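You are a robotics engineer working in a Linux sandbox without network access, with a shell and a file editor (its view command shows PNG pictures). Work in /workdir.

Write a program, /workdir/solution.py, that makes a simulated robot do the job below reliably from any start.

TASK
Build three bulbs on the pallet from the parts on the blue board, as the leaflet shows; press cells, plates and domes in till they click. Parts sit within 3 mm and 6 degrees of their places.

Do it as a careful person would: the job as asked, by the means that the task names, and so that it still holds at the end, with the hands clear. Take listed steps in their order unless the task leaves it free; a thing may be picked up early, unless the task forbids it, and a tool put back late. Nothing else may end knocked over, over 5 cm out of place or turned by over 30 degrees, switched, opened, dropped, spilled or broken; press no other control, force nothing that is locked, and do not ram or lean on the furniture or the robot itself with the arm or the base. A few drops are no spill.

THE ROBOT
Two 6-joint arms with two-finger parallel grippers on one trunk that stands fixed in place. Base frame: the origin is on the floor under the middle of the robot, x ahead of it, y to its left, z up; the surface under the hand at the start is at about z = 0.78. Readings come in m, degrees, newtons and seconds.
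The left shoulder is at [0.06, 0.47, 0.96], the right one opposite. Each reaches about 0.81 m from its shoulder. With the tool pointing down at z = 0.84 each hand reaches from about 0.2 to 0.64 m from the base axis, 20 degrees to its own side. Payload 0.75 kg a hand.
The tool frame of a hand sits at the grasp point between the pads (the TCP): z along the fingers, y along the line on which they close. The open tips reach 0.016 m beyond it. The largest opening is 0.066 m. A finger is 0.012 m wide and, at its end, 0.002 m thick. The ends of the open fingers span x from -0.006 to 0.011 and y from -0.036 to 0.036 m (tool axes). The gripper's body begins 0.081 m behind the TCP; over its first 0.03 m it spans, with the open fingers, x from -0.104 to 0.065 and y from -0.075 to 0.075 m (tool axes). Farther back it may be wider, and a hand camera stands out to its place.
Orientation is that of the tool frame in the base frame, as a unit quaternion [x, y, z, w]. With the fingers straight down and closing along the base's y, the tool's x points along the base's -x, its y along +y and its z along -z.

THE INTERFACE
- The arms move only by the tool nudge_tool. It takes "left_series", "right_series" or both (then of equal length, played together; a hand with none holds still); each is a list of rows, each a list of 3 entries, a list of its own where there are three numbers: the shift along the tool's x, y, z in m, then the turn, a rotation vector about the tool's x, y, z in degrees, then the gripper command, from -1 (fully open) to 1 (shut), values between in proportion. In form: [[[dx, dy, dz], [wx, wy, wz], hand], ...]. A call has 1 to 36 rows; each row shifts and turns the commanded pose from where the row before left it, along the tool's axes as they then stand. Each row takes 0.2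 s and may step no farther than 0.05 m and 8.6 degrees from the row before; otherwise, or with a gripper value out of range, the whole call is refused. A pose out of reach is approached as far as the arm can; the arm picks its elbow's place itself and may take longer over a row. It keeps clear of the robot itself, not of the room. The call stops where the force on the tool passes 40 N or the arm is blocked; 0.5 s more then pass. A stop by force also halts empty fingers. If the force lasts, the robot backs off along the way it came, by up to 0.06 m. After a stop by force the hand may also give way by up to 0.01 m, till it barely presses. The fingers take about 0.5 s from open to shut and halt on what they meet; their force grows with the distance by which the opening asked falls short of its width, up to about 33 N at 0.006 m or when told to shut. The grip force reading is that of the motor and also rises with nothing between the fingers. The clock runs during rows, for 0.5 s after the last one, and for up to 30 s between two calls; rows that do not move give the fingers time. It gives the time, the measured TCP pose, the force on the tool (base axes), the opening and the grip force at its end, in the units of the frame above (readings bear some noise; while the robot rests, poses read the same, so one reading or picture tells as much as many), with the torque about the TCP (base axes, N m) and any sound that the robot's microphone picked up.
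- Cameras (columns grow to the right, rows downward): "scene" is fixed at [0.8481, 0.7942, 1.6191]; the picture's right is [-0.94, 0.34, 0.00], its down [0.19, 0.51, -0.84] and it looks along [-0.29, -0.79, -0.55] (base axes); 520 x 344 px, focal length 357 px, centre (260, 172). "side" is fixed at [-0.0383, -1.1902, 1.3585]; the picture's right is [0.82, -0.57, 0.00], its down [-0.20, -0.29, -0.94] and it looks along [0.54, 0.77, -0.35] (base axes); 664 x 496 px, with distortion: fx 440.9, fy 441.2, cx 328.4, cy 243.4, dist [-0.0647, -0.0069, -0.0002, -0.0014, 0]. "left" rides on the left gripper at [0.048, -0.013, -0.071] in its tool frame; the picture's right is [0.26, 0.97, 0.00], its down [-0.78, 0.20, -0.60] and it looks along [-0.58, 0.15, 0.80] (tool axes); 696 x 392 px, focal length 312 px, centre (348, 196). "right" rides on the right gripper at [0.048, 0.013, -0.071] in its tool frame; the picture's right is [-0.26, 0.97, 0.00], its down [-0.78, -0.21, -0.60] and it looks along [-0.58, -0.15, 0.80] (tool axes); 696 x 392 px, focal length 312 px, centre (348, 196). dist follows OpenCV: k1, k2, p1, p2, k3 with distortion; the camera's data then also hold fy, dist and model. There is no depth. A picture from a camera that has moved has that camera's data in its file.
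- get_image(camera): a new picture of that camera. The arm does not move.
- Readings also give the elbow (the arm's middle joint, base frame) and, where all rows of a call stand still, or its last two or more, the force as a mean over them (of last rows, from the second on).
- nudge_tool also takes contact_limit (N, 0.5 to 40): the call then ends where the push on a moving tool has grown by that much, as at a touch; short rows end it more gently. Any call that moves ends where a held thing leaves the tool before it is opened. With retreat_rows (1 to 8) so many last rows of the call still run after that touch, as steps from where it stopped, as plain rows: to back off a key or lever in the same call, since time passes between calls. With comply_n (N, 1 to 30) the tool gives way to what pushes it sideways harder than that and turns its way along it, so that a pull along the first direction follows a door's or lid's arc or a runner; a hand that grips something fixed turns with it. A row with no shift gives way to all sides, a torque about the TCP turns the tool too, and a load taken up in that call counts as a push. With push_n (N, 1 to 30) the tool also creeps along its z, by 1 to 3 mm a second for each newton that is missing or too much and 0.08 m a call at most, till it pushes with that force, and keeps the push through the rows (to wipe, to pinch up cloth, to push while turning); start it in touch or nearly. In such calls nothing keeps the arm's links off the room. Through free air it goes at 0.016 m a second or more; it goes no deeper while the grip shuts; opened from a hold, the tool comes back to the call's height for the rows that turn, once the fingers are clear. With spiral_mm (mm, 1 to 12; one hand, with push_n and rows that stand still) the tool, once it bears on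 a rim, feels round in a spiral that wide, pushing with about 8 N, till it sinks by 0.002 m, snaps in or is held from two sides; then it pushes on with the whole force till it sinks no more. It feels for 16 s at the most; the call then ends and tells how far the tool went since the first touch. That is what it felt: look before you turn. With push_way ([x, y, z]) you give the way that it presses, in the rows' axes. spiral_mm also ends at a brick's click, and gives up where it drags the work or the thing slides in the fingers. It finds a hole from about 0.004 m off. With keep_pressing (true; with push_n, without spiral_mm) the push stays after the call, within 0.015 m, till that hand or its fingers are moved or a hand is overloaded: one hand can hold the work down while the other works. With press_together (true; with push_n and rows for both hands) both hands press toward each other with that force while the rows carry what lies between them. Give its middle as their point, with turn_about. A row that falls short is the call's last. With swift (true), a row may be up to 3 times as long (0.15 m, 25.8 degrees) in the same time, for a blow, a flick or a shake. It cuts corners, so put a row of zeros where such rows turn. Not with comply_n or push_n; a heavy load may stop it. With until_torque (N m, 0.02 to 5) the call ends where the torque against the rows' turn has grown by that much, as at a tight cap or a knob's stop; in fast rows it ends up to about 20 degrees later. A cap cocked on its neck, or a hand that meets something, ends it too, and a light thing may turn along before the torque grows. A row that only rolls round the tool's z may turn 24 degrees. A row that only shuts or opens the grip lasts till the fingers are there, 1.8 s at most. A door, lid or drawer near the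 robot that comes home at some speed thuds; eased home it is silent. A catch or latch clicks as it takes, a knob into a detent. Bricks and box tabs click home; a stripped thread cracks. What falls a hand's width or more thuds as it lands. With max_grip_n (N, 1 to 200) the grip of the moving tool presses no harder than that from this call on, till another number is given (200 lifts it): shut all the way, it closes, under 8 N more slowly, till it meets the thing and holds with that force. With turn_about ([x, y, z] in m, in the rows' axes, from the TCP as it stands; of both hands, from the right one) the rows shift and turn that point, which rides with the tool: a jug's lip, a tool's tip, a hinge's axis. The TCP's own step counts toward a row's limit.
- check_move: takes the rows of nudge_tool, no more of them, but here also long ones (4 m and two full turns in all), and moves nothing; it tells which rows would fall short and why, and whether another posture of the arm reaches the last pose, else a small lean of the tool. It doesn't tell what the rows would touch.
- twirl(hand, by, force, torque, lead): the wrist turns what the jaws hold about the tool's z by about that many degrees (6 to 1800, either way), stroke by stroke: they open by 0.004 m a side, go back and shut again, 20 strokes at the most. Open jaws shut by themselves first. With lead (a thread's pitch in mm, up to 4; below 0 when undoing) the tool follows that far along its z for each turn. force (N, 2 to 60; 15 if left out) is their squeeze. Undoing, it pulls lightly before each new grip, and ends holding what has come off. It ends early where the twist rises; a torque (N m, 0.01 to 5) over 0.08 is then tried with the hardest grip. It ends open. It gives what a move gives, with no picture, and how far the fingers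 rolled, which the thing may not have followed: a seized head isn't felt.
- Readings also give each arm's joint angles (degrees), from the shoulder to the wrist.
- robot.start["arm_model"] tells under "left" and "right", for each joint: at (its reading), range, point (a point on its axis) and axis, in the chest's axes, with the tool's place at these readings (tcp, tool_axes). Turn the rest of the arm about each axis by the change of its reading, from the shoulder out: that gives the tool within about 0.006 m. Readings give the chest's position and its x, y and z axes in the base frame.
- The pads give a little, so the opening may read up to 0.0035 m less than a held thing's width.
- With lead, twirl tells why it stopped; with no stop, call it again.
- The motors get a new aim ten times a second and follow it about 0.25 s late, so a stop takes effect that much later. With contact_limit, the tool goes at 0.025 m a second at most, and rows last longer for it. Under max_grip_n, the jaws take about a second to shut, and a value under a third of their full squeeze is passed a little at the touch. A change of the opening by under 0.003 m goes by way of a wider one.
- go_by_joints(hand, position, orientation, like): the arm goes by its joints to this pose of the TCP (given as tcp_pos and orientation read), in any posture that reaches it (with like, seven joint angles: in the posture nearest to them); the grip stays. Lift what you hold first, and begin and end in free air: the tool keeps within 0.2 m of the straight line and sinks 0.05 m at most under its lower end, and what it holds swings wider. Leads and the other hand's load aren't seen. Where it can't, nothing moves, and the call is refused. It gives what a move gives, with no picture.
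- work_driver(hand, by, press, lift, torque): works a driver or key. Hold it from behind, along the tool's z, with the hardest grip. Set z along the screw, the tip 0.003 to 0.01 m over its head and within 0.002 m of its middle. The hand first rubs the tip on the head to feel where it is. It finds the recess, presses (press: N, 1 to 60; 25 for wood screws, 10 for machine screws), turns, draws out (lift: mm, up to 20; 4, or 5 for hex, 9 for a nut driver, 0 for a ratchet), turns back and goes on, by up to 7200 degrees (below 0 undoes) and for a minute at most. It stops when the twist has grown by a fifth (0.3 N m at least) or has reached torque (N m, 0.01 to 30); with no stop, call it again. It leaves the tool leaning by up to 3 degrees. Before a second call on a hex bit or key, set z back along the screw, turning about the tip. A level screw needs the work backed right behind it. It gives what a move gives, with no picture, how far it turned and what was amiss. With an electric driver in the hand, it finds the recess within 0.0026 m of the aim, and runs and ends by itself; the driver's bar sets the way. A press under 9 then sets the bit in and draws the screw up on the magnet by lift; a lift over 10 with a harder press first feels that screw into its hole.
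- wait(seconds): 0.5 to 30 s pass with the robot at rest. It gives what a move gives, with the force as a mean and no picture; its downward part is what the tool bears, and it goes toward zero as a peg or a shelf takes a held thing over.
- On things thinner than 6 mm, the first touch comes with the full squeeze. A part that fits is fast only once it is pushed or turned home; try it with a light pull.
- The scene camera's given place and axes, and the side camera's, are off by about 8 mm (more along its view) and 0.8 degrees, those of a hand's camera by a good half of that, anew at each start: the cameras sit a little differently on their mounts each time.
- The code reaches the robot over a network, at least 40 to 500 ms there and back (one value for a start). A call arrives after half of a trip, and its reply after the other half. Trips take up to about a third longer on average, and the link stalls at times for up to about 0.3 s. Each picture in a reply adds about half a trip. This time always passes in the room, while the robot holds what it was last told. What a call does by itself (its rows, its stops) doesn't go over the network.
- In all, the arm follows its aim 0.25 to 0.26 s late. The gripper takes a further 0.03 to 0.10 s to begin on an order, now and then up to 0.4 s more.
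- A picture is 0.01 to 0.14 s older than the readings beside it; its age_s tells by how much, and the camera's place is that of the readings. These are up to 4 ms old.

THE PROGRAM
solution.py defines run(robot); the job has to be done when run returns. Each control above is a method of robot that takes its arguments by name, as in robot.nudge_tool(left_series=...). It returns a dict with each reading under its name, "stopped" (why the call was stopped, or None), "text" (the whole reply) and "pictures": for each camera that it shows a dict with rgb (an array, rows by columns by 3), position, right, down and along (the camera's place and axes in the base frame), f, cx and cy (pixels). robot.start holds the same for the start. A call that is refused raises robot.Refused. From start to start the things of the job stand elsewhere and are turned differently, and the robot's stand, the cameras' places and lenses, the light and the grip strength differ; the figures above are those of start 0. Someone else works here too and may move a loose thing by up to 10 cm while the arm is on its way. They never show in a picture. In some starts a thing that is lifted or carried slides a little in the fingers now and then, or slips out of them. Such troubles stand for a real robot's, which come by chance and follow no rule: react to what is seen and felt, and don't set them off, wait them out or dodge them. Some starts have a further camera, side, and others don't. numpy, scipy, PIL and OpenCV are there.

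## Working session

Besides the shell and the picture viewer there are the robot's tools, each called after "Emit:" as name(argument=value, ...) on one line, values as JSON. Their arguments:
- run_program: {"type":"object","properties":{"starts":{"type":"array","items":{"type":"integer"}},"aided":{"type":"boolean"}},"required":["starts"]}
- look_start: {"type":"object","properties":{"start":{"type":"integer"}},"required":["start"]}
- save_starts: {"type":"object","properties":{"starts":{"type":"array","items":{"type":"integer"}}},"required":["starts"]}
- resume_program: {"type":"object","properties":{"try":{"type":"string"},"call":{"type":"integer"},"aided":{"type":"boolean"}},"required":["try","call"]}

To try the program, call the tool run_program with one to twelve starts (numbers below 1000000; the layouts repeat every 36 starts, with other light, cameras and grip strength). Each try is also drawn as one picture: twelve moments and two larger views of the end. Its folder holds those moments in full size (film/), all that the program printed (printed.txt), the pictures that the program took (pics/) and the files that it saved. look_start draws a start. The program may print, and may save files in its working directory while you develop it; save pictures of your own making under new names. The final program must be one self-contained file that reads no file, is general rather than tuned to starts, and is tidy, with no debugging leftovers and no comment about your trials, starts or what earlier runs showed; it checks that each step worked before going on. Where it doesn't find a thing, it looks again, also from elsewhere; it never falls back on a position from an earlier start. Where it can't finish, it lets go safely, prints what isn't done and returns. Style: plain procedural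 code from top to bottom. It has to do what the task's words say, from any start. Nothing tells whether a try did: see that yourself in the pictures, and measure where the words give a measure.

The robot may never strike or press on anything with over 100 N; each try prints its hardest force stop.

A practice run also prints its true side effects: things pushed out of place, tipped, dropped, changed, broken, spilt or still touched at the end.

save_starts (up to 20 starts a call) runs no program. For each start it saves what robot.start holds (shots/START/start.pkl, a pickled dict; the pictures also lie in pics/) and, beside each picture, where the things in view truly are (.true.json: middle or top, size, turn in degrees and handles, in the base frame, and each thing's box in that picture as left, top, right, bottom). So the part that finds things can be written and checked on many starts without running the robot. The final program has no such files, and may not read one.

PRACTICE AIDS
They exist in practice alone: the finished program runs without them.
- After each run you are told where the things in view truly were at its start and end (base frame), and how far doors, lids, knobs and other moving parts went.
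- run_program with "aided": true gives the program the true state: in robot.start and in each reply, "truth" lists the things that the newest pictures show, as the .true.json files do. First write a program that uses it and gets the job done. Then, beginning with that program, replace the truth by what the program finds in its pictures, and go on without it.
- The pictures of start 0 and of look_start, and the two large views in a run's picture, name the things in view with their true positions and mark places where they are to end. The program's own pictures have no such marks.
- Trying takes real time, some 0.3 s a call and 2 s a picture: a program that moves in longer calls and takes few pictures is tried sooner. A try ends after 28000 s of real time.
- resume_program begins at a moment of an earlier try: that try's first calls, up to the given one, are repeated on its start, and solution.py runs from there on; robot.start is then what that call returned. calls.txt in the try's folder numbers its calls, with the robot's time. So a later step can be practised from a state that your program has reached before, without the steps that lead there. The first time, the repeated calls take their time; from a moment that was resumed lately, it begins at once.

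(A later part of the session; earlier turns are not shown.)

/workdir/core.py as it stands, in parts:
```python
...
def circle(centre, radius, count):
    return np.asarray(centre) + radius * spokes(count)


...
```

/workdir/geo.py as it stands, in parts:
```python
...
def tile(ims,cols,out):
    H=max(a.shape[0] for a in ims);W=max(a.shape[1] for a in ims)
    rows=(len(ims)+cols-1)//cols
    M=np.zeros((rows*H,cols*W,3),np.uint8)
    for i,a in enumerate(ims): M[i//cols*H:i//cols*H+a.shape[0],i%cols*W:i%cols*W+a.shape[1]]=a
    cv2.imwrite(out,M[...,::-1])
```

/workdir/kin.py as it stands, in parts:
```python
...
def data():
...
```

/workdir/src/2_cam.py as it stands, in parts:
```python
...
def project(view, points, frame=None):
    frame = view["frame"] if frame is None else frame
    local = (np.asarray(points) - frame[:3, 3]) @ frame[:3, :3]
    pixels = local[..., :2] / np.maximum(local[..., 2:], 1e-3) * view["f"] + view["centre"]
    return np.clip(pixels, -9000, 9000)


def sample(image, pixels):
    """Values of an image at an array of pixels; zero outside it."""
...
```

Emit:
run_program(starts=[37,38,39,40,41,42,62,63,65,67], aided=true)

```text
start 37: the program ran to its end; ended at 71 s after 38 calls; force stops 0; side effects: none; picture: runs/023_start37/film.png
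truly, at the start (base frame, m): white housing middle [0.437, 0.16, 0.824], turned -90.0 degrees; white housing middle [0.525, 0.233, 0.805], turned -48.0 degrees; white housing middle [0.331, 0.205, 0.824], turned 3.0 degrees; wired cell middle [0.353, 0.108, 0.825], turned -97.0 degrees; light plate middle [0.322, -0.07, 0.804], turned -167.0 degrees; opal dome middle [0.437, -0.26, 0.815], turned -90.0 degrees; wired cell middle [0.336, -0.005, 0.825], turned 19.0 degrees; light plate middle [0.32, -0.238, 0.801], turned 132.0 degrees; opal dome middle [0.42, -0.47, 0.8], turned -98.0 degrees; wired cell middle [0.244, 0.11, 0.817], turned 88.0 degrees; light plate middle [0.3, -0.336, 0.801], turned -95.0 degrees; opal dome middle [0.296, -0.435, 0.808], turned -70.0 degrees; bulb pallet middle [0.433, -0.05, 0.816], turned -90.0 degrees; blue kit board middle [0.375, -0.05, 0.796], turned -90.0 degrees; bulb leaflet middle [0.622, -0.061, 0.913], turned -90.0 degrees; empty housing middle [0.736, 0.348, 0.812], turned -35.0 degrees
truly, at the end (base frame, m): white housing middle [0.437, 0.16, 0.824], turned -90.0 degrees; white housing middle [0.525, 0.233, 0.805], turned -48.0 degrees; white housing middle [0.331, 0.205, 0.824], turned 3.0 degrees; wired cell middle [0.353, 0.108, 0.825], turned -97.0 degrees; light plate middle [0.322, -0.07, 0.804], turned -167.0 degrees; opal dome middle [0.437, -0.26, 0.815], turned -90.0 degrees; wired cell middle [0.336, -0.005, 0.825], turned 19.0 degrees; light plate middle [0.32, -0.238, 0.801], turned 132.0 degrees; opal dome middle [0.42, -0.47, 0.8], turned -98.0 degrees; wired cell middle [0.244, 0.11, 0.817], turned 88.0 degrees; light plate middle [0.3, -0.336, 0.801], turned -95.0 degrees; opal dome middle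 [0.296, -0.435, 0.808], turned -70.0 degrees; bulb pallet middle [0.433, -0.05, 0.816], turned -90.0 degrees; blue kit board middle [0.375, -0.05, 0.796], turned -90.0 degrees; bulb leaflet middle [0.622, -0.061, 0.913], turned -90.0 degrees; green press button middle [0.646, -0.391, 0.857], slid to -0.0 (shut 0.0, open 0.005)
truly, parts that move: driver board turns from 0 (shut) to 170 (open) degrees: -0 at the start, -0 to -0 on the way, -0 at the end; driver board turns from 0 (shut) to 170 (open) degrees: -0 at the start, -0 to -0 on the way, -0 at the end; driver board turns from 0 (shut) to 170 (open) degrees: -0 at the start, -0 to -0 on the way, -0 at the end; battery lead turns from 0 (shut) to 110 (open) degrees: -0 at the start, -0 to -0 on the way, -0 at the end; battery lead turns from 0 (shut) to 110 (open) degrees: 0 at the start, 0 to 0 on the way, 0 at the end; battery lead turns from 0 (shut) to 110 (open) degrees: 0 at the start, 0 to 0 on the way, 0 at the end; green press button slides from 0 (shut) to 5 (open) mm: -0 at the start, -0 to -0 on the way, -0 at the end; battery lead turns from 0 (shut) to 110 (open) degrees: -0 at the start, -0 to -0 on the way, -0 at the end
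[0.75, 0.7] 17
CHECKPOINT setup call 38

start 38: the program ran to its end; ended at 74 s after 40 calls; force stops 0; side effects: none; picture: runs/023_start38/film.png
truly, at the start (base frame, m): white housing middle [0.437, 0.06, 0.824], turned -90.0 degrees; white housing middle [0.436, 0.272, 0.802], turned -11.0 degrees; white housing middle [0.32, 0.135, 0.824], turned -10.0 degrees; wired cell middle [0.266, 0.217, 0.825], turned 118.0 degrees; light plate middle [0.354, 0.035, 0.795], turned 179.0 degrees; opal dome middle [0.419, -0.572, 0.8], turned -124.0 degrees; wired cell middle [0.261, -0.062, 0.825], turned -160.0 degrees; light plate middle [0.305, -0.28, 0.804], turned -20.0 degrees; opal dome middle [0.409, -0.419, 0.813], turned 36.0 degrees; wired cell middle [0.424, 0.135, 0.825], turned 173.0 degrees; light plate middle [0.4, -0.327, 0.801], turned -92.0 degrees; opal dome middle [0.278, -0.525, 0.807], turned -152.0 degrees; bulb pallet middle [0.433, -0.15, 0.816], turned -90.0 degrees; blue kit board middle [0.375, -0.15, 0.796], turned -90.0 degrees; bulb leaflet middle [0.621, -0.118, 0.913], turned -90.0 degrees; empty housing middle [0.736, 0.248, 0.812], turned -35.0 degrees
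truly, at the end (base frame, m): white housing middle [0.437, 0.06, 0.824], turned -90.0 degrees; white housing middle [0.436, 0.272, 0.802], turned -11.0 degrees; white housing middle [0.32, 0.135, 0.824], turned -10.0 degrees; wired cell middle [0.266, 0.217, 0.825], turned 118.0 degrees; light plate middle [0.354, 0.035, 0.795], turned 179.0 degrees; opal dome middle [0.419, -0.572, 0.8], turned -124.0 degrees; wired cell middle [0.261, -0.062, 0.825], turned -160.0 degrees; light plate middle [0.305, -0.28, 0.804], turned -20.0 degrees; opal dome middle [0.409, -0.419, 0.813], turned 36.0 degrees; wired cell middle [0.424, 0.135, 0.825], turned 173.0 degrees; light plate middle [0.4, -0.327, 0.801], turned -92.0 degrees; opal dome middle [0.278, -0.525, 0.807], turned -152.0 degrees; bulb pallet middle [0.433, -0.15, 0.816], turned -90.0 degrees; blue kit board middle [0.375, -0.15, 0.796], turned -90.0 degrees; bulb leaflet middle [0.621, -0.118, 0.913], turned -90.0 degrees
truly, parts that move: green press button slides from 0 (shut) to 5 (open) mm: -0 at the start, -0 to -0 on the way, -0 at the end; driver board turns from 0 (shut) to 170 (open) degrees: -0 at the start, -0 to -0 on the way, -0 at the end; driver board turns from 0 (shut) to 170 (open) degrees: -0 at the start, -0 to -0 on the way, -0 at the end; driver board turns from 0 (shut) to 170 (open) degrees: -0 at the start, -0 to -0 on the way, -0 at the end; battery lead turns from 0 (shut) to 110 (open) degrees: -0 at the start, -0 to -0 on the way, -0 at the end; press ram slides from 0 (shut) to 105 (open) mm: 0 at the start, 0 to 0 on the way, 0 at the end; battery lead turns from 0 (shut) to 110 (open) degrees: 0 at the start, 0 to 0 on the way, 0 at the end; battery lead turns from 0 (shut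) to 110 (open) degrees: -0 at the start, -0 to -0 on the way, -0 at the end
[0.76, 0.77] 18
CHECKPOINT setup call 40

start 39: the program ran to its end; ended at 53 s after 38 calls; force stops 0; side effects: none; picture: runs/023_start39/film.png
truly, at the start (base frame, m): white housing middle [0.437, 0.16, 0.824], turned -90.0 degrees; white housing middle [0.486, 0.254, 0.824], turned -104.0 degrees; white housing middle [0.366, 0.325, 0.824], turned -90.0 degrees; wired cell middle [0.335, -0.002, 0.825], turned -170.0 degrees; light plate middle [0.264, 0.028, 0.795], turned -30.0 degrees; opal dome middle [0.437, -0.26, 0.815], turned -90.0 degrees; wired cell middle [0.273, 0.142, 0.825], turned 64.0 degrees; light plate middle [0.305, -0.18, 0.804], turned -20.0 degrees; opal dome middle [0.497, -0.422, 0.805], turned -171.0 degrees; wired cell middle [0.525, -0.204, 0.813], turned -153.0 degrees; light plate middle [0.264, -0.28, 0.799], turned -87.0 degrees; opal dome middle [0.322, -0.445, 0.806], turned 142.0 degrees; blue kit board middle [0.375, -0.05, 0.796], turned -90.0 degrees; bulb pallet middle [0.433, -0.05, 0.816], turned -90.0 degrees; bulb leaflet middle [0.625, -0.05, 0.913], turned -90.0 degrees; green press button middle [0.646, -0.391, 0.857], slid to -0.0 (shut 0.0, open 0.005)
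truly, at the end (base frame, m): white housing middle [0.437, 0.16, 0.824], turned -90.0 degrees; white housing middle [0.486, 0.254, 0.824], turned -104.0 degrees; white housing middle [0.366, 0.325, 0.824], turned -90.0 degrees; wired cell middle [0.335, -0.002, 0.825], turned -170.0 degrees; light plate middle [0.264, 0.028, 0.795], turned -30.0 degrees; opal dome middle [0.437, -0.26, 0.815], turned -90.0 degrees; wired cell middle [0.273, 0.142, 0.825], turned 64.0 degrees; light plate middle [0.305, -0.18, 0.804], turned -20.0 degrees; opal dome middle [0.497, -0.422, 0.805], turned -171.0 degrees; wired cell middle [0.525, -0.204, 0.813], turned -153.0 degrees; light plate middle [0.264, -0.28, 0.799], turned -87.0 degrees; opal dome middle [0.322, -0.445, 0.806], turned 142.0 degrees; bulb pallet middle [0.433, -0.05, 0.816], turned -90.0 degrees; blue kit board middle [0.375, -0.05, 0.796], turned -90.0 degrees; bulb leaflet middle [0.625, -0.05, 0.913], turned -90.0 degrees; battery middle [0.799, 0.031, 0.789], turned 85.0 degrees
truly, parts that move: green press button slides from 0 (shut) to 5 (open) mm: -0 at the start, -0 to -0 on the way, -0 at the end; driver board turns from 0 (shut) to 170 (open) degrees: 0 at the start, 0 to 0 on the way, -0 at the end; battery lead turns from 0 (shut) to 110 (open) degrees: -0 at the start, -0 to -0 on the way, -0 at the end; battery lead turns from 0 (shut) to 110 (open) degrees: 0 at the start, 0 to 0 on the way, 0 at the end; press ram slides from 0 (shut) to 105 (open) mm: 0 at the start, 0 to 0 on the way, 0 at the end; battery lead turns from 0 (shut) to 110 (open) degrees: -0 at the start, -0 to -0 on the way, -0 at the end
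[0.74, 0.71] 17
CHECKPOINT setup call 38

start 40: the program ran to its end; ended at 59 s after 38 calls; force stops 0; side effects: none; picture: runs/023_start40/film.png
truly, at the start (base frame, m): white housing middle [0.347, -0.046, 0.81], turned 130.0 degrees; white housing middle [0.458, 0.275, 0.802], turned 157.0 degrees; white housing middle [0.293, 0.195, 0.824], turned -35.0 degrees; wired cell middle [0.347, 0.085, 0.825], turned -115.0 degrees; light plate middle [0.271, -0.185, 0.801], turned -94.0 degrees; opal dome middle [0.437, -0.36, 0.815], turned -90.0 degrees; wired cell middle [0.527, -0.173, 0.813], turned 91.0 degrees; light plate middle [0.305, -0.28, 0.804], turned -20.0 degrees; opal dome middle [0.348, -0.378, 0.813], turned -59.0 degrees; wired cell middle [0.297, 0.084, 0.825], turned -138.0 degrees; light plate middle [0.363, -0.567, 0.787], turned -139.0 degrees; opal dome middle [0.53, -0.496, 0.8], turned -162.0 degrees; bulb pallet middle [0.433, -0.15, 0.816], turned -90.0 degrees; blue kit board middle [0.375, -0.15, 0.796], turned -90.0 degrees; bulb leaflet middle [0.625, -0.15, 0.913], turned -90.0 degrees; green press button middle [0.646, -0.491, 0.857], slid to -0.0 (shut 0.0, open 0.005)
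truly, at the end (base frame, m): white housing middle [0.347, -0.046, 0.81], turned 130.0 degrees; white housing middle [0.458, 0.275, 0.802], turned 157.0 degrees; white housing middle [0.293, 0.195, 0.824], turned -35.0 degrees; wired cell middle [0.347, 0.085, 0.825], turned -115.0 degrees; light plate middle [0.271, -0.185, 0.801], turned -94.0 degrees; opal dome middle [0.437, -0.36, 0.815], turned -90.0 degrees; wired cell middle [0.527, -0.173, 0.813], turned 91.0 degrees; light plate middle [0.305, -0.28, 0.804], turned -20.0 degrees; opal dome middle [0.348, -0.378, 0.813], turned -59.0 degrees; wired cell middle [0.297, 0.084, 0.825], turned -138.0 degrees; light plate middle [0.363, -0.567, 0.787], turned -139.0 degrees; opal dome middle [0.53, -0.496, 0.8], turned -162.0 degrees; blue kit board middle [0.375, -0.15, 0.796], turned -90.0 degrees; bulb pallet middle [0.433, -0.15, 0.816], turned -90.0 degrees; bulb leaflet middle [0.625, -0.15, 0.913], turned -90.0 degrees
truly, parts that move: green press button slides from 0 (shut) to 5 (open) mm: -0 at the start, -0 to -0 on the way, -0 at the end; driver board turns from 0 (shut) to 170 (open) degrees: -0 at the start, -0 to -0 on the way, -0 at the end; driver board turns from 0 (shut) to 170 (open) degrees: -0 at the start, -0 to -0 on the way, -0 at the end; driver board turns from 0 (shut) to 170 (open) degrees: -0 at the start, -0 to -0 on the way, -0 at the end; battery lead turns from 0 (shut) to 110 (open) degrees: -0 at the start, -0 to -0 on the way, -0 at the end; press ram slides from 0 (shut) to 105 (open) mm: 0 at the start, 0 to 0 on the way, 0 at the end
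[0.85, 0.78] 17
CHECKPOINT setup call 38

start 41: the program ran to its end; ended at 65 s after 36 calls; force stops 0; side effects: none; picture: runs/023_start41/film.png
truly, at the start (base frame, m): white housing middle [0.466, 0.105, 0.824], turned 92.0 degrees; white housing middle [0.53, 0.296, 0.802], turned 100.0 degrees; white housing middle [0.364, 0.316, 0.803], turned 8.0 degrees; wired cell middle [0.345, 0.007, 0.825], turned -145.0 degrees; light plate middle [0.277, -0.135, 0.802], turned 39.0 degrees; opal dome middle [0.507, -0.483, 0.804], turned 51.0 degrees; wired cell middle [0.35, 0.099, 0.825], turned -153.0 degrees; light plate middle [0.352, -0.303, 0.795], turned 36.0 degrees; opal dome middle [0.321, -0.513, 0.802], turned -10.0 degrees; wired cell middle [0.245, -0.022, 0.817], turned 19.0 degrees; light plate middle [0.449, -0.309, 0.805], turned 48.0 degrees; opal dome middle [0.32, -0.428, 0.815], turned -90.0 degrees; blue kit board middle [0.375, -0.1, 0.796], turned -90.0 degrees; bulb pallet middle [0.433, -0.1, 0.816], turned -90.0 degrees; bulb leaflet middle [0.619, -0.049, 0.913], turned -92.0 degrees; empty housing middle [0.735, 0.298, 0.812], turned -35.0 degrees
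truly, at the end (base frame, m): white housing middle [0.466, 0.105, 0.824], turned 92.0 degrees; white housing middle [0.53, 0.296, 0.802], turned 100.0 degrees; white housing middle [0.364, 0.316, 0.803], turned 8.0 degrees; wired cell middle [0.345, 0.007, 0.825], turned -145.0 degrees; light plate middle [0.277, -0.135, 0.802], turned 39.0 degrees; opal dome middle [0.507, -0.483, 0.804], turned 51.0 degrees; wired cell middle [0.35, 0.099, 0.825], turned -153.0 degrees; light plate middle [0.352, -0.303, 0.795], turned 36.0 degrees; opal dome middle [0.321, -0.513, 0.802], turned -10.0 degrees; wired cell middle [0.245, -0.022, 0.817], turned 19.0 degrees; light plate middle [0.449, -0.309, 0.805], turned 48.0 degrees; opal dome middle [0.32, -0.428, 0.815], turned -90.0 degrees; bulb pallet middle [0.433, -0.1, 0.816], turned -90.0 degrees; blue kit board middle [0.375, -0.1, 0.796], turned -90.0 degrees; bulb leaflet middle [0.619, -0.049, 0.913], turned -92.0 degrees; green press button middle [0.646, -0.441, 0.857], slid to -0.0 (shut 0.0, open 0.005)
truly, parts that move: driver board turns from 0 (shut) to 170 (open) degrees: -0 at the start, -0 to -0 on the way, -0 at the end; driver board turns from 0 (shut) to 170 (open) degrees: -0 at the start, -0 to -0 on the way, -0 at the end; driver board turns from 0 (shut) to 170 (open) degrees: -0 at the start, -0 to -0 on the way, -0 at the end; battery lead turns from 0 (shut) to 110 (open) degrees: -0 at the start, -0 to -0 on the way, -0 at the end; green press button slides from 0 (shut) to 5 (open) mm: -0 at the start, -0 to -0 on the way, -0 at the end; press ram slides from 0 (shut) to 105 (open) mm: 0 at the start, 0 to 0 on the way, 0 at the end
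[0.8, 0.82] 16
CHECKPOINT setup call 36

start 42: the program ran to its end; ended at 53 s after 38 calls; force stops 0; side effects: none; picture: runs/023_start42/film.png
truly, at the start (base frame, m): white housing middle [0.467, 0.035, 0.824], turned 173.0 degrees; white housing middle [0.509, 0.229, 0.816], turned 135.0 degrees; white housing middle [0.29, 0.117, 0.824], turned 114.0 degrees; wired cell middle [0.349, 0.24, 0.817], turned -109.0 degrees; light plate middle [0.281, -0.16, 0.801], turned 76.0 degrees; opal dome middle [0.37, -0.37, 0.808], turned -80.0 degrees; wired cell middle [0.548, 0.097, 0.79], turned -24.0 degrees; light plate middle [0.305, -0.28, 0.804], turned -20.0 degrees; opal dome middle [0.358, -0.548, 0.805], turned -177.0 degrees; wired cell middle [0.369, 0.134, 0.825], turned 121.0 degrees; light plate middle [0.516, -0.427, 0.792], turned 93.0 degrees; opal dome middle [0.265, -0.393, 0.812], turned 1.0 degrees; bulb pallet middle [0.433, -0.15, 0.816], turned -90.0 degrees; blue kit board middle [0.375, -0.15, 0.796], turned -90.0 degrees; bulb leaflet middle [0.625, -0.151, 0.913], turned -90.0 degrees
truly, at the end (base frame, m): white housing middle [0.467, 0.035, 0.824], turned 173.0 degrees; white housing middle [0.509, 0.229, 0.816], turned 135.0 degrees; white housing middle [0.29, 0.117, 0.824], turned 114.0 degrees; wired cell middle [0.349, 0.24, 0.817], turned -109.0 degrees; light plate middle [0.281, -0.16, 0.801], turned 76.0 degrees; opal dome middle [0.37, -0.37, 0.808], turned -80.0 degrees; wired cell middle [0.548, 0.097, 0.79], turned -24.0 degrees; light plate middle [0.305, -0.28, 0.804], turned -20.0 degrees; opal dome middle [0.358, -0.548, 0.805], turned -177.0 degrees; wired cell middle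 [0.369, 0.134, 0.825], turned 121.0 degrees; light plate middle [0.516, -0.427, 0.792], turned 93.0 degrees; opal dome middle [0.265, -0.393, 0.812], turned 1.0 degrees; blue kit board middle [0.375, -0.15, 0.796], turned -90.0 degrees; bulb pallet middle [0.433, -0.15, 0.816], turned -90.0 degrees; bulb leaflet middle [0.625, -0.151, 0.913], turned -90.0 degrees
truly, parts that move: green press button slides from 0 (shut) to 5 (open) mm: -0 at the start, -0 to -0 on the way, -0 at the end; driver board turns from 0 (shut) to 170 (open) degrees: -0 at the start, -0 to -0 on the way, -0 at the end; driver board turns from 0 (shut) to 170 (open) degrees: -0 at the start, -0 to -0 on the way, -0 at the end; driver board turns from 0 (shut) to 170 (open) degrees: -0 at the start, -0 to -0 on the way, -0 at the end; battery lead turns from 0 (shut) to 110 (open) degrees: -0 at the start, -0 to -0 on the way, -0 at the end; battery lead turns from 0 (shut) to 110 (open) degrees: 0 at the start, 0 to 0 on the way, 0 at the end; press ram slides from 0 (shut) to 105 (open) mm: 0 at the start, 0 to 0 on the way, 0 at the end; battery lead turns from 0 (shut) to 110 (open) degrees: 0 at the start, 0 to 0 on the way, 0 at the end
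[0.82, 0.79] 17
CHECKPOINT setup call 38

start 62: the program ran to its end; ended at 63 s after 38 calls; force stops 0; side effects: none; picture: runs/023_start62/film.png
truly, at the start (base frame, m): white housing middle [0.473, 0.033, 0.824], turned -179.0 degrees; white housing middle [0.498, 0.198, 0.808], turned -59.0 degrees; white housing middle [0.322, 0.106, 0.824], turned 176.0 degrees; wired cell middle [0.315, 0.286, 0.791], turned 9.0 degrees; light plate middle [0.27, -0.254, 0.8], turned 115.0 degrees; opal dome middle [0.536, -0.485, 0.8], turned -105.0 degrees; wired cell middle [0.274, 0.032, 0.825], turned -6.0 degrees; light plate middle [0.414, -0.375, 0.805], turned 160.0 degrees; opal dome middle [0.437, -0.472, 0.815], turned -90.0 degrees; wired cell middle [0.26, -0.07, 0.825], turned 110.0 degrees; light plate middle [0.328, -0.372, 0.804], turned 98.0 degrees; opal dome middle [0.366, -0.574, 0.8], turned 52.0 degrees; blue kit board middle [0.375, -0.15, 0.796], turned -90.0 degrees; bulb pallet middle [0.433, -0.15, 0.816], turned -90.0 degrees; bulb leaflet middle [0.625, -0.15, 0.913], turned -90.0 degrees
truly, at the end (base frame, m): white housing middle [0.473, 0.033, 0.824], turned -179.0 degrees; white housing middle [0.498, 0.198, 0.808], turned -59.0 degrees; white housing middle [0.322, 0.106, 0.824], turned 176.0 degrees; wired cell middle [0.315, 0.286, 0.791], turned 9.0 degrees; light plate middle [0.27, -0.254, 0.8], turned 115.0 degrees; opal dome middle [0.536, -0.485, 0.8], turned -105.0 degrees; wired cell middle [0.274, 0.032, 0.825], turned -6.0 degrees; light plate middle [0.414, -0.375, 0.805], turned 160.0 degrees; opal dome middle [0.437, -0.472, 0.815], turned -90.0 degrees; wired cell middle [0.26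, -0.07, 0.825], turned 110.0 degrees; light plate middle [0.328, -0.372, 0.804], turned 98.0 degrees; opal dome middle [0.366, -0.574, 0.8], turned 52.0 degrees; blue kit board middle [0.375, -0.15, 0.796], turned -90.0 degrees; bulb pallet middle [0.433, -0.15, 0.816], turned -90.0 degrees; bulb leaflet middle [0.625, -0.15, 0.913], turned -90.0 degrees
truly, parts that move: green press button slides from 0 (shut) to 5 (open) mm: -0 at the start, -0 to -0 on the way, -0 at the end; driver board turns from 0 (shut) to 170 (open) degrees: -0 at the start, -0 to -0 on the way, -0 at the end; driver board turns from 0 (shut) to 170 (open) degrees: -0 at the start, -0 to -0 on the way, -0 at the end; driver board turns from 0 (shut) to 170 (open) degrees: -0 at the start, -0 to -0 on the way, -0 at the end; battery lead turns from 0 (shut) to 110 (open) degrees: -0 at the start, -0 to -0 on the way, -0 at the end; battery lead turns from 0 (shut) to 110 (open) degrees: 0 at the start, 0 to 0 on the way, 0 at the end; press ram slides from 0 (shut) to 105 (open) mm: 0 at the start, 0 to 0 on the way, 0 at the end; battery lead turns from 0 (shut) to 110 (open) degrees: 0 at the start, 0 to 0 on the way, -0 at the end
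[0.78, 0.75] 17
CHECKPOINT setup call 38

start 63: the program ran to its end; ended at 54 s after 34 calls; force stops 0; side effects: none; picture: runs/023_start63/film.png
truly, at the start (base frame, m): white housing middle [0.576, 0.044, 0.824], turned -93.0 degrees; white housing middle [0.45, 0.269, 0.803], turned 59.0 degrees; white housing middle [0.374, 0.201, 0.824], turned 89.0 degrees; wired cell middle [0.343, -0.056, 0.817], turned 127.0 degrees; light plate middle [0.405, -0.185, 0.804], turned -90.0 degrees; opal dome middle [0.537, -0.36, 0.815], turned -90.0 degrees; wired cell middle [0.567, 0.143, 0.825], turned 47.0 degrees; light plate middle [0.438, -0.301, 0.801], turned 89.0 degrees; opal dome middle [0.585, -0.531, 0.805], turned -159.0 degrees; wired cell middle [0.624, -0.104, 0.813], turned -178.0 degrees; light plate middle [0.472, -0.568, 0.787], turned -30.0 degrees; opal dome middle [0.476, -0.449, 0.812], turned 111.0 degrees; blue kit board middle [0.475, -0.15, 0.796], turned -90.0 degrees; bulb pallet middle [0.533, -0.15, 0.816], turned -90.0 degrees; bulb leaflet middle [0.725, -0.15, 0.913], turned -90.0 degrees
truly, at the end (base frame, m): white housing middle [0.576, 0.044, 0.824], turned -93.0 degrees; white housing middle [0.45, 0.269, 0.803], turned 59.0 degrees; white housing middle [0.374, 0.201, 0.824], turned 89.0 degrees; wired cell middle [0.343, -0.056, 0.817], turned 127.0 degrees; light plate middle [0.405, -0.185, 0.804], turned -90.0 degrees; opal dome middle [0.537, -0.36, 0.815], turned -90.0 degrees; wired cell middle [0.567, 0.143, 0.825], turned 47.0 degrees; light plate middle [0.438, -0.301, 0.801], turned 89.0 degrees; opal dome middle [0.585, -0.531, 0.805], turned -159.0 degrees; wired cell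 middle [0.624, -0.104, 0.813], turned -178.0 degrees; light plate middle [0.472, -0.568, 0.787], turned -30.0 degrees; opal dome middle [0.476, -0.449, 0.812], turned 111.0 degrees; blue kit board middle [0.475, -0.15, 0.796], turned -90.0 degrees; bulb pallet middle [0.533, -0.15, 0.816], turned -90.0 degrees; bulb leaflet middle [0.725, -0.15, 0.913], turned -90.0 degrees
truly, parts that move: driver board turns from 0 (shut) to 170 (open) degrees: -0 at the start, -0 to -0 on the way, -0 at the end; battery lead turns from 0 (shut) to 110 (open) degrees: -0 at the start, -0 to -0 on the way, -0 at the end; driver board turns from 0 (shut) to 170 (open) degrees: -0 at the start, -0 to -0 on the way, -0 at the end; driver board turns from 0 (shut) to 170 (open) degrees: -0 at the start, -0 to -0 on the way, -0 at the end; green press button slides from 0 (shut) to 5 (open) mm: -0 at the start, -0 to -0 on the way, -0 at the end; press ram slides from 0 (shut) to 105 (open) mm: 0 at the start, 0 to 0 on the way, 0 at the end
[0.75, 0.77] 15
CHECKPOINT setup call 34

start 65: the program ran to its end; ended at 48 s after 34 calls; force stops 0; side effects: none; picture: runs/023_start65/film.png
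truly, at the start (base frame, m): white housing middle [0.564, 0.058, 0.824], turned -74.0 degrees; white housing middle [0.656, 0.2, 0.816], turned -63.0 degrees; white housing middle [0.418, 0.069, 0.824], turned -12.0 degrees; wired cell middle [0.506, 0.274, 0.792], turned 89.0 degrees; light plate middle [0.405, -0.185, 0.804], turned -90.0 degrees; opal dome middle [0.537, -0.36, 0.815], turned -90.0 degrees; wired cell middle [0.406, 0.216, 0.825], turned -82.0 degrees; light plate middle [0.394, -0.267, 0.804], turned -100.0 degrees; opal dome middle [0.609, -0.488, 0.806], turned 12.0 degrees; wired cell middle [0.388, -0.016, 0.825], turned -152.0 degrees; light plate middle [0.419, -0.358, 0.804], turned -135.0 degrees; opal dome middle [0.374, -0.525, 0.807], turned -176.0 degrees; blue kit board middle [0.475, -0.15, 0.796], turned -90.0 degrees; bulb pallet middle [0.533, -0.15, 0.816], turned -90.0 degrees
truly, at the end (base frame, m): white housing middle [0.564, 0.058, 0.824], turned -74.0 degrees; white housing middle [0.656, 0.2, 0.816], turned -63.0 degrees; white housing middle [0.418, 0.069, 0.824], turned -12.0 degrees; wired cell middle [0.506, 0.274, 0.792], turned 89.0 degrees; light plate middle [0.405, -0.185, 0.804], turned -90.0 degrees; opal dome middle [0.537, -0.36, 0.815], turned -90.0 degrees; wired cell middle [0.406, 0.216, 0.825], turned -82.0 degrees; light plate middle [0.394, -0.267, 0.804], turned -100.0 degrees; opal dome middle [0.609, -0.488, 0.806], turned 12.0 degrees; wired cell middle [0.388, -0.016, 0.825], turned -152.0 degrees; light plate middle [0.419, -0.358, 0.804], turned -135.0 degrees; opal dome middle [0.374, -0.525, 0.807], turned -176.0 degrees; bulb pallet middle [0.533, -0.15, 0.816], turned -90.0 degrees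; blue kit board middle [0.475, -0.15, 0.796], turned -90.0 degrees; bulb leaflet middle [0.725, -0.15, 0.913], turned -90.0 degrees; green press button middle [0.746, -0.491, 0.857], slid to -0.0 (shut 0.0, open 0.005)
truly, parts that move: driver board turns from 0 (shut) to 170 (open) degrees: -0 at the start, -0 to -0 on the way, -0 at the end; driver board turns from 0 (shut) to 170 (open) degrees: -0 at the start, -0 to -0 on the way, -0 at the end; driver board turns from 0 (shut) to 170 (open) degrees: -0 at the start, -0 to -0 on the way, -0 at the end; battery lead turns from 0 (shut) to 110 (open) degrees: -0 at the start, -0 to -0 on the way, -0 at the end; battery lead turns from 0 (shut) to 110 (open) degrees: 0 at the start, 0 to 0 on the way, 0 at the end; green press button slides from 0 (shut) to 5 (open) mm: -0 at the start, -0 to -0 on the way, -0 at the end; press ram slides from 0 (shut) to 105 (open) mm: 0 at the start, 0 to 0 on the way, 0 at the end; battery lead turns from 0 (shut) to 110 (open) degrees: 0 at the start, 0 to 0 on the way, 0 at the end
[0.77, 0.72] 15
CHECKPOINT setup call 34

start 67: the program ran to its end; ended at 64 s after 36 calls; force stops 0; side effects: none; picture: runs/023_start67/film.png
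truly, at the start (base frame, m): white housing middle [0.375, 0.271, 0.802], turned -9.0 degrees; white housing middle [0.516, 0.058, 0.824], turned 55.0 degrees; white housing middle [0.376, 0.095, 0.824], turned -35.0 degrees; wired cell middle [0.292, 0.086, 0.817], turned -140.0 degrees; light plate middle [0.394, -0.188, 0.801], turned 4.0 degrees; opal dome middle [0.487, -0.36, 0.815], turned -90.0 degrees; wired cell middle [0.292, -0.294, 0.817], turned 96.0 degrees; light plate middle [0.355, -0.28, 0.804], turned -20.0 degrees; opal dome middle [0.479, -0.556, 0.804], turned -42.0 degrees; wired cell middle [0.294, -0.154, 0.817], turned -29.0 degrees; light plate middle [0.355, -0.375, 0.804], turned 50.0 degrees; opal dome middle [0.578, -0.486, 0.802], turned 177.0 degrees; blue kit board middle [0.425, -0.15, 0.796], turned -90.0 degrees; bulb pallet middle [0.483, -0.15, 0.816], turned -90.0 degrees; bulb leaflet middle [0.675, -0.15, 0.913], turned -90.0 degrees
truly, at the end (base frame, m): white housing middle [0.375, 0.271, 0.802], turned -9.0 degrees; white housing middle [0.516, 0.058, 0.824], turned 55.0 degrees; white housing middle [0.376, 0.095, 0.824], turned -35.0 degrees; wired cell middle [0.292, 0.086, 0.817], turned -140.0 degrees; light plate middle [0.394, -0.188, 0.801], turned 4.0 degrees; opal dome middle [0.487, -0.36, 0.815], turned -90.0 degrees; wired cell middle [0.292, -0.294, 0.817], turned 96.0 degrees; light plate middle [0.355, -0.28, 0.804], turned -20.0 degrees; opal dome middle [0.479, -0.556, 0.804], turned -42.0 degrees; wired cell middle [0.294, -0.154, 0.817], turned -29.0 degrees; light plate middle [0.355, -0.375, 0.804], turned 50.0 degrees; opal dome middle [0.578, -0.486, 0.802], turned 177.0 degrees; blue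 kit board middle [0.425, -0.15, 0.796], turned -90.0 degrees; bulb pallet middle [0.483, -0.15, 0.816], turned -90.0 degrees; bulb leaflet middle [0.675, -0.15, 0.913], turned -90.0 degrees
truly, parts that move: driver board turns from 0 (shut) to 170 (open) degrees: -0 at the start, -0 to -0 on the way, -0 at the end; driver board turns from 0 (shut) to 170 (open) degrees: -0 at the start, -0 to -0 on the way, -0 at the end; driver board turns from 0 (shut) to 170 (open) degrees: -0 at the start, -0 to -0 on the way, -0 at the end; battery lead turns from 0 (shut) to 110 (open) degrees: -0 at the start, -0 to -0 on the way, -0 at the end; green press button slides from 0 (shut) to 5 (open) mm: -0 at the start, -0 to -0 on the way, -0 at the end
[0.81, 0.75] 16
CHECKPOINT setup call 36
```

```bash
cd /workdir; du -sh runs; df -h . | tail -1
```

```text
1.3G	runs
/dev/vda        252G  2.8G   79G   4% /
```

```bash
cd /workdir
cat > data.py <<'E'
from exp import *
import geo,glob
STARTS=[37,38,39,40,41,42,62,63,65,67]
NAMES={'white housing':'housing','wired cell':'cell','light plate':'plate','opal dome':'dome'}
def truths(lists):
    b0=np.array([t for L in lists if L for t in L if t['name']=='blue kit board'][0]['centre'][:2]+[0]);out=[]
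    for L in lists:
        for t in L or []:
            c=np.array(t['centre'])-b0 if 'centre' in t else None
            if c is not None and not any(o['name']==t['name'] and np.linalg.norm(o['c']-c)<.012 for o in out): out.append(dict(t,c=c,kind=NAMES.get(t['name'])))
    return out
def load(s):
    job,L=pickle.load(open(f'/workdir/runs/023_start{s}/survey.pkl','rb'));return job,truths(L)
E
python3 - <<'E'
from data import *
job,T=load(40)
geo.tile([cv2.resize(v['rgb'],None,fx=.66,fy=.66,interpolation=cv2.INTER_AREA) for v in job['survey'] if v['width']>.06],3,'v/a.png')
ims=[]
for s in STARTS:
    job,T=load(s)
    for h,k in(('left',-3),('right',2)):
        ims.append(cv2.resize([v for v in job['survey'] if v['hand']==h][k]['rgb'][:250],None,fx=.66,fy=.66,interpolation=cv2.INTER_AREA))
geo.tile(ims,3,'v/b.png')
E
```

```text
(no output)
```

View /workdir/v/a.png

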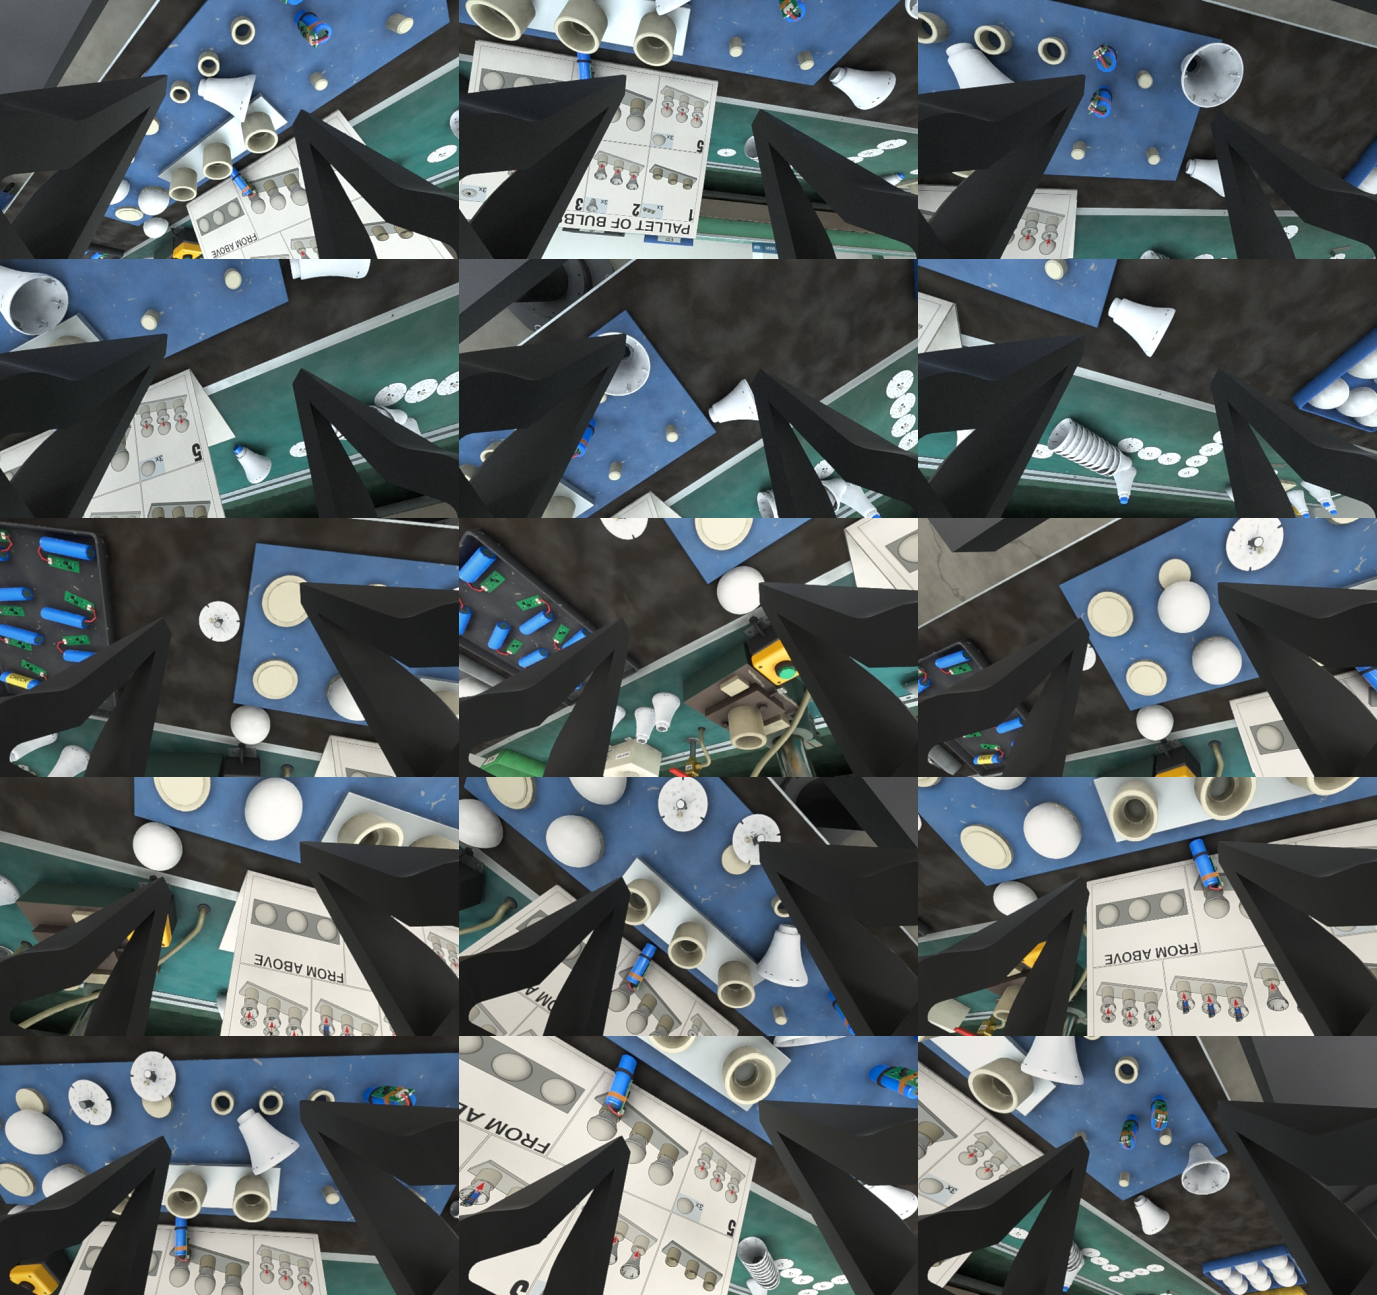

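View /workdir/v/b.png

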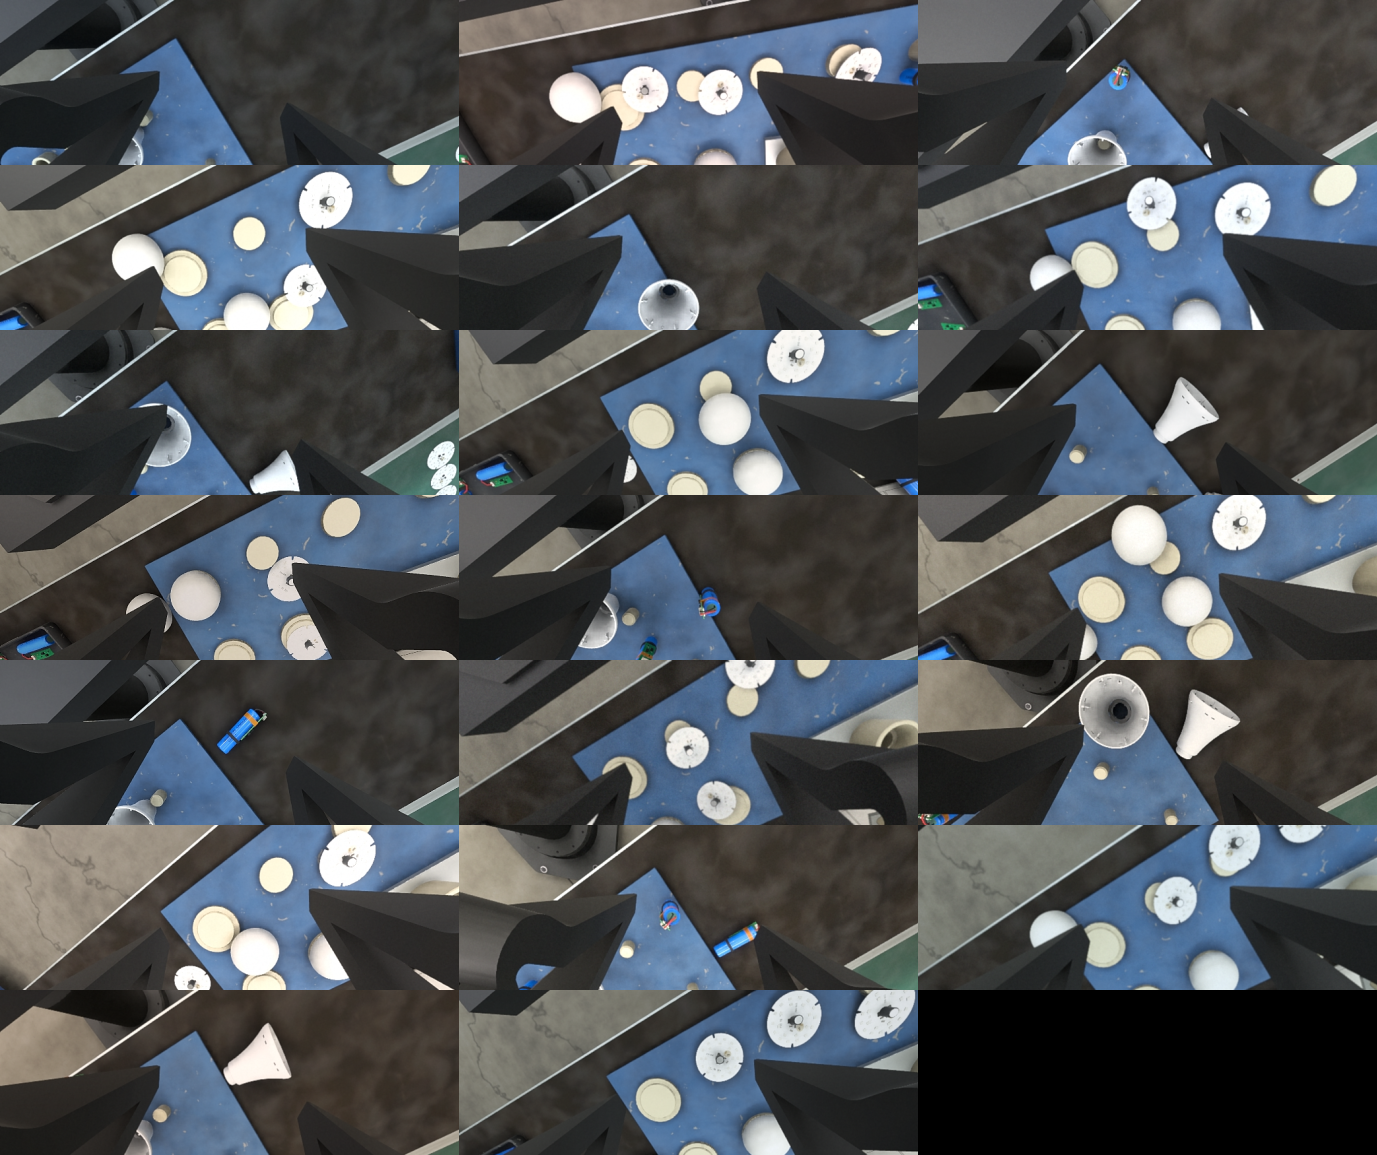

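```bash
cd /workdir && python3 - <<'E'
from data import *
rng=np.random.default_rng(0)
def med(V,P,q=50):
    o=[]
    for v in V:
        px=project(v,P);ok=sample(v['free'],px)>0;o.append(sample(v['rgb'],px)[ok])
    o=np.vstack(o);return np.percentile(o,q,axis=0) if len(o) else np.zeros(3)
for s in STARTS:
    job,T=load(s)
    for h in HANDS:
        V=[v for v in job['survey'] if v['hand']==h]
        B=med(V,np.c_[rng.uniform(-.11,.11,2000),rng.uniform(-.37,.37,2000),np.full(2000,.788)])
        C=med(V,np.vstack([circle(c,.0235,30) for c in SOCKETS]))
        W=med(V,np.vstack([circle(t['c']+[0,0,.012],.012,30) for t in T if t['kind']=='dome']))
        P=med(V,np.vstack([circle([.058,y,.8],.008,30) for y in(-.047,.047)]))
        K=med(V,np.vstack([circle(t['c']+[0,0,-.027],.003,10) for t in T if t['kind']=='cell']))
        print(s,h[0],'board',B.astype(int),'cream',C.astype(int),(C/B).round(2),'dome',W.astype(int),(W/B).round(2),'pallet',P.astype(int),'cell',K.astype(int))
E
python3 - <<'E'
import cv2,geo,numpy as np
R='/workdir/runs/'
L=[('021_start0/a1.png',360,155,90),('021_start0/a2.png',600,90,70),('022_start0/a0.png',555,135,70),('017_start0/c40.png',385,85,70),('021_start0/b0.png',360,135,100),('022_start0/a0.png',347,80,78)]
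geo.tile([cv2.resize(cv2.imread(R+f)[max(y-r,0):y+r,x-r:x+r,::-1],(460,460),interpolation=cv2.INTER_CUBIC) for f,x,y,r in L],3,'/workdir/v/a.png')
E
```

```text
37 l board [ 77 109 148] cream [222 228 214] [2.88 2.09 1.45] dome [0 0 0] [0. 0. 0.] pallet [204 221 223] cell [ 19  63 103]
37 r board [108 134 170] cream [255 254 232] [2.36 1.9  1.36] dome [255 255 252] [2.36 1.9  1.48] pallet [254 252 245] cell [ 28  69 123]
38 l board [104 137 175] cream [255 255 249] [2.45 1.86 1.42] dome [255 255 255] [2.45 1.86 1.46] pallet [255 255 255] cell [ 25  77 108]
38 r board [100 128 157] cream [247 242 222] [2.48 1.89 1.41] dome [252 250 249] [2.52 1.95 1.59] pallet [233 237 234] cell [20 60 95]
39 l board [ 85 116 153] cream [248 247 228] [2.92 2.13 1.49] dome [0 0 0] [0. 0. 0.] pallet [229 240 241] cell [26 71 79]
39 r board [ 95 131 175] cream [254 254 251] [2.67 1.94 1.43] dome [253 254 255] [2.66 1.94 1.46] pallet [244 253 254] cell [ 36  72 118]
40 l board [ 84 117 158] cream [245 248 231] [2.92 2.12 1.46] dome [255 255 255] [3.04 2.18 1.61] pallet [234 250 253] cell [ 28  70 104]
40 r board [ 84 114 148] cream [232 229 207] [2.76 2.01 1.4 ] dome [247 246 241] [2.94 2.16 1.63] pallet [223 229 227] cell [25 72 72]
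41 l board [ 79 106 139] cream [234 227 201] [2.96 2.14 1.45] dome [246 245 242] [3.11 2.31 1.74] pallet [228 226 223] cell [24 64 76]
41 r board [ 90 116 146] cream [242 231 207] [2.69 1.99 1.42] dome [239 231 226] [2.66 1.99 1.55] pallet [221 218 213] cell [28 66 71]
42 l board [ 83 110 140] cream [239 232 206] [2.88 2.11 1.47] dome [255 255 255] [3.07 2.32 1.82] pallet [210 215 211] cell [23 32 33]
42 r board [ 95 124 155] cream [254 247 219] [2.67 1.99 1.41] dome [254 254 248] [2.67 2.05 1.6 ] pallet [233 237 228] cell [ 18  53 100]
62 l board [ 85 118 156] cream [246 246 226] [2.89 2.08 1.45] dome [249 253 254] [2.93 2.14 1.63] pallet [218 230 225] cell [ 26 101 189]
62 r board [ 75 102 133] cream [214 208 183] [2.85 2.04 1.38] dome [230 228 222] [3.07 2.24 1.67] pallet [182 186 183] cell [ 43  87 146]
63 l board [ 85 112 140] cream [247 236 206] [2.91 2.11 1.47] dome [0 0 0] [0. 0. 0.] pallet [168 159 138] cell [ 18  71 104]
63 r board [101 129 164] cream [255 252 230] [2.52 1.95 1.4 ] dome [255 254 254] [2.52 1.97 1.55] pallet [254 251 246] cell [ 38  93 171]
65 l board [ 98 127 159] cream [249 241 214] [2.54 1.9  1.35] dome [255 255 250] [2.6  2.01 1.57] pallet [232 232 225] cell [ 36 111 196]
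65 r board [ 83 117 152] cream [232 239 222] [2.8  2.04 1.46] dome [232 245 250] [2.8  2.09 1.64] pallet [199 214 217] cell [15 80 90]
67 l board [ 98 121 147] cream [245 227 198] [2.5  1.88 1.35] dome [245 230 221] [2.51 1.9  1.5 ] pallet [208 199 185] cell [ 87 158 231]
67 r board [ 91 125 161] cream [246 249 235] [2.7  1.99 1.46] dome [243 248 250] [2.67 1.98 1.55] pallet [243 250 253] cell [ 21  67 102]
```

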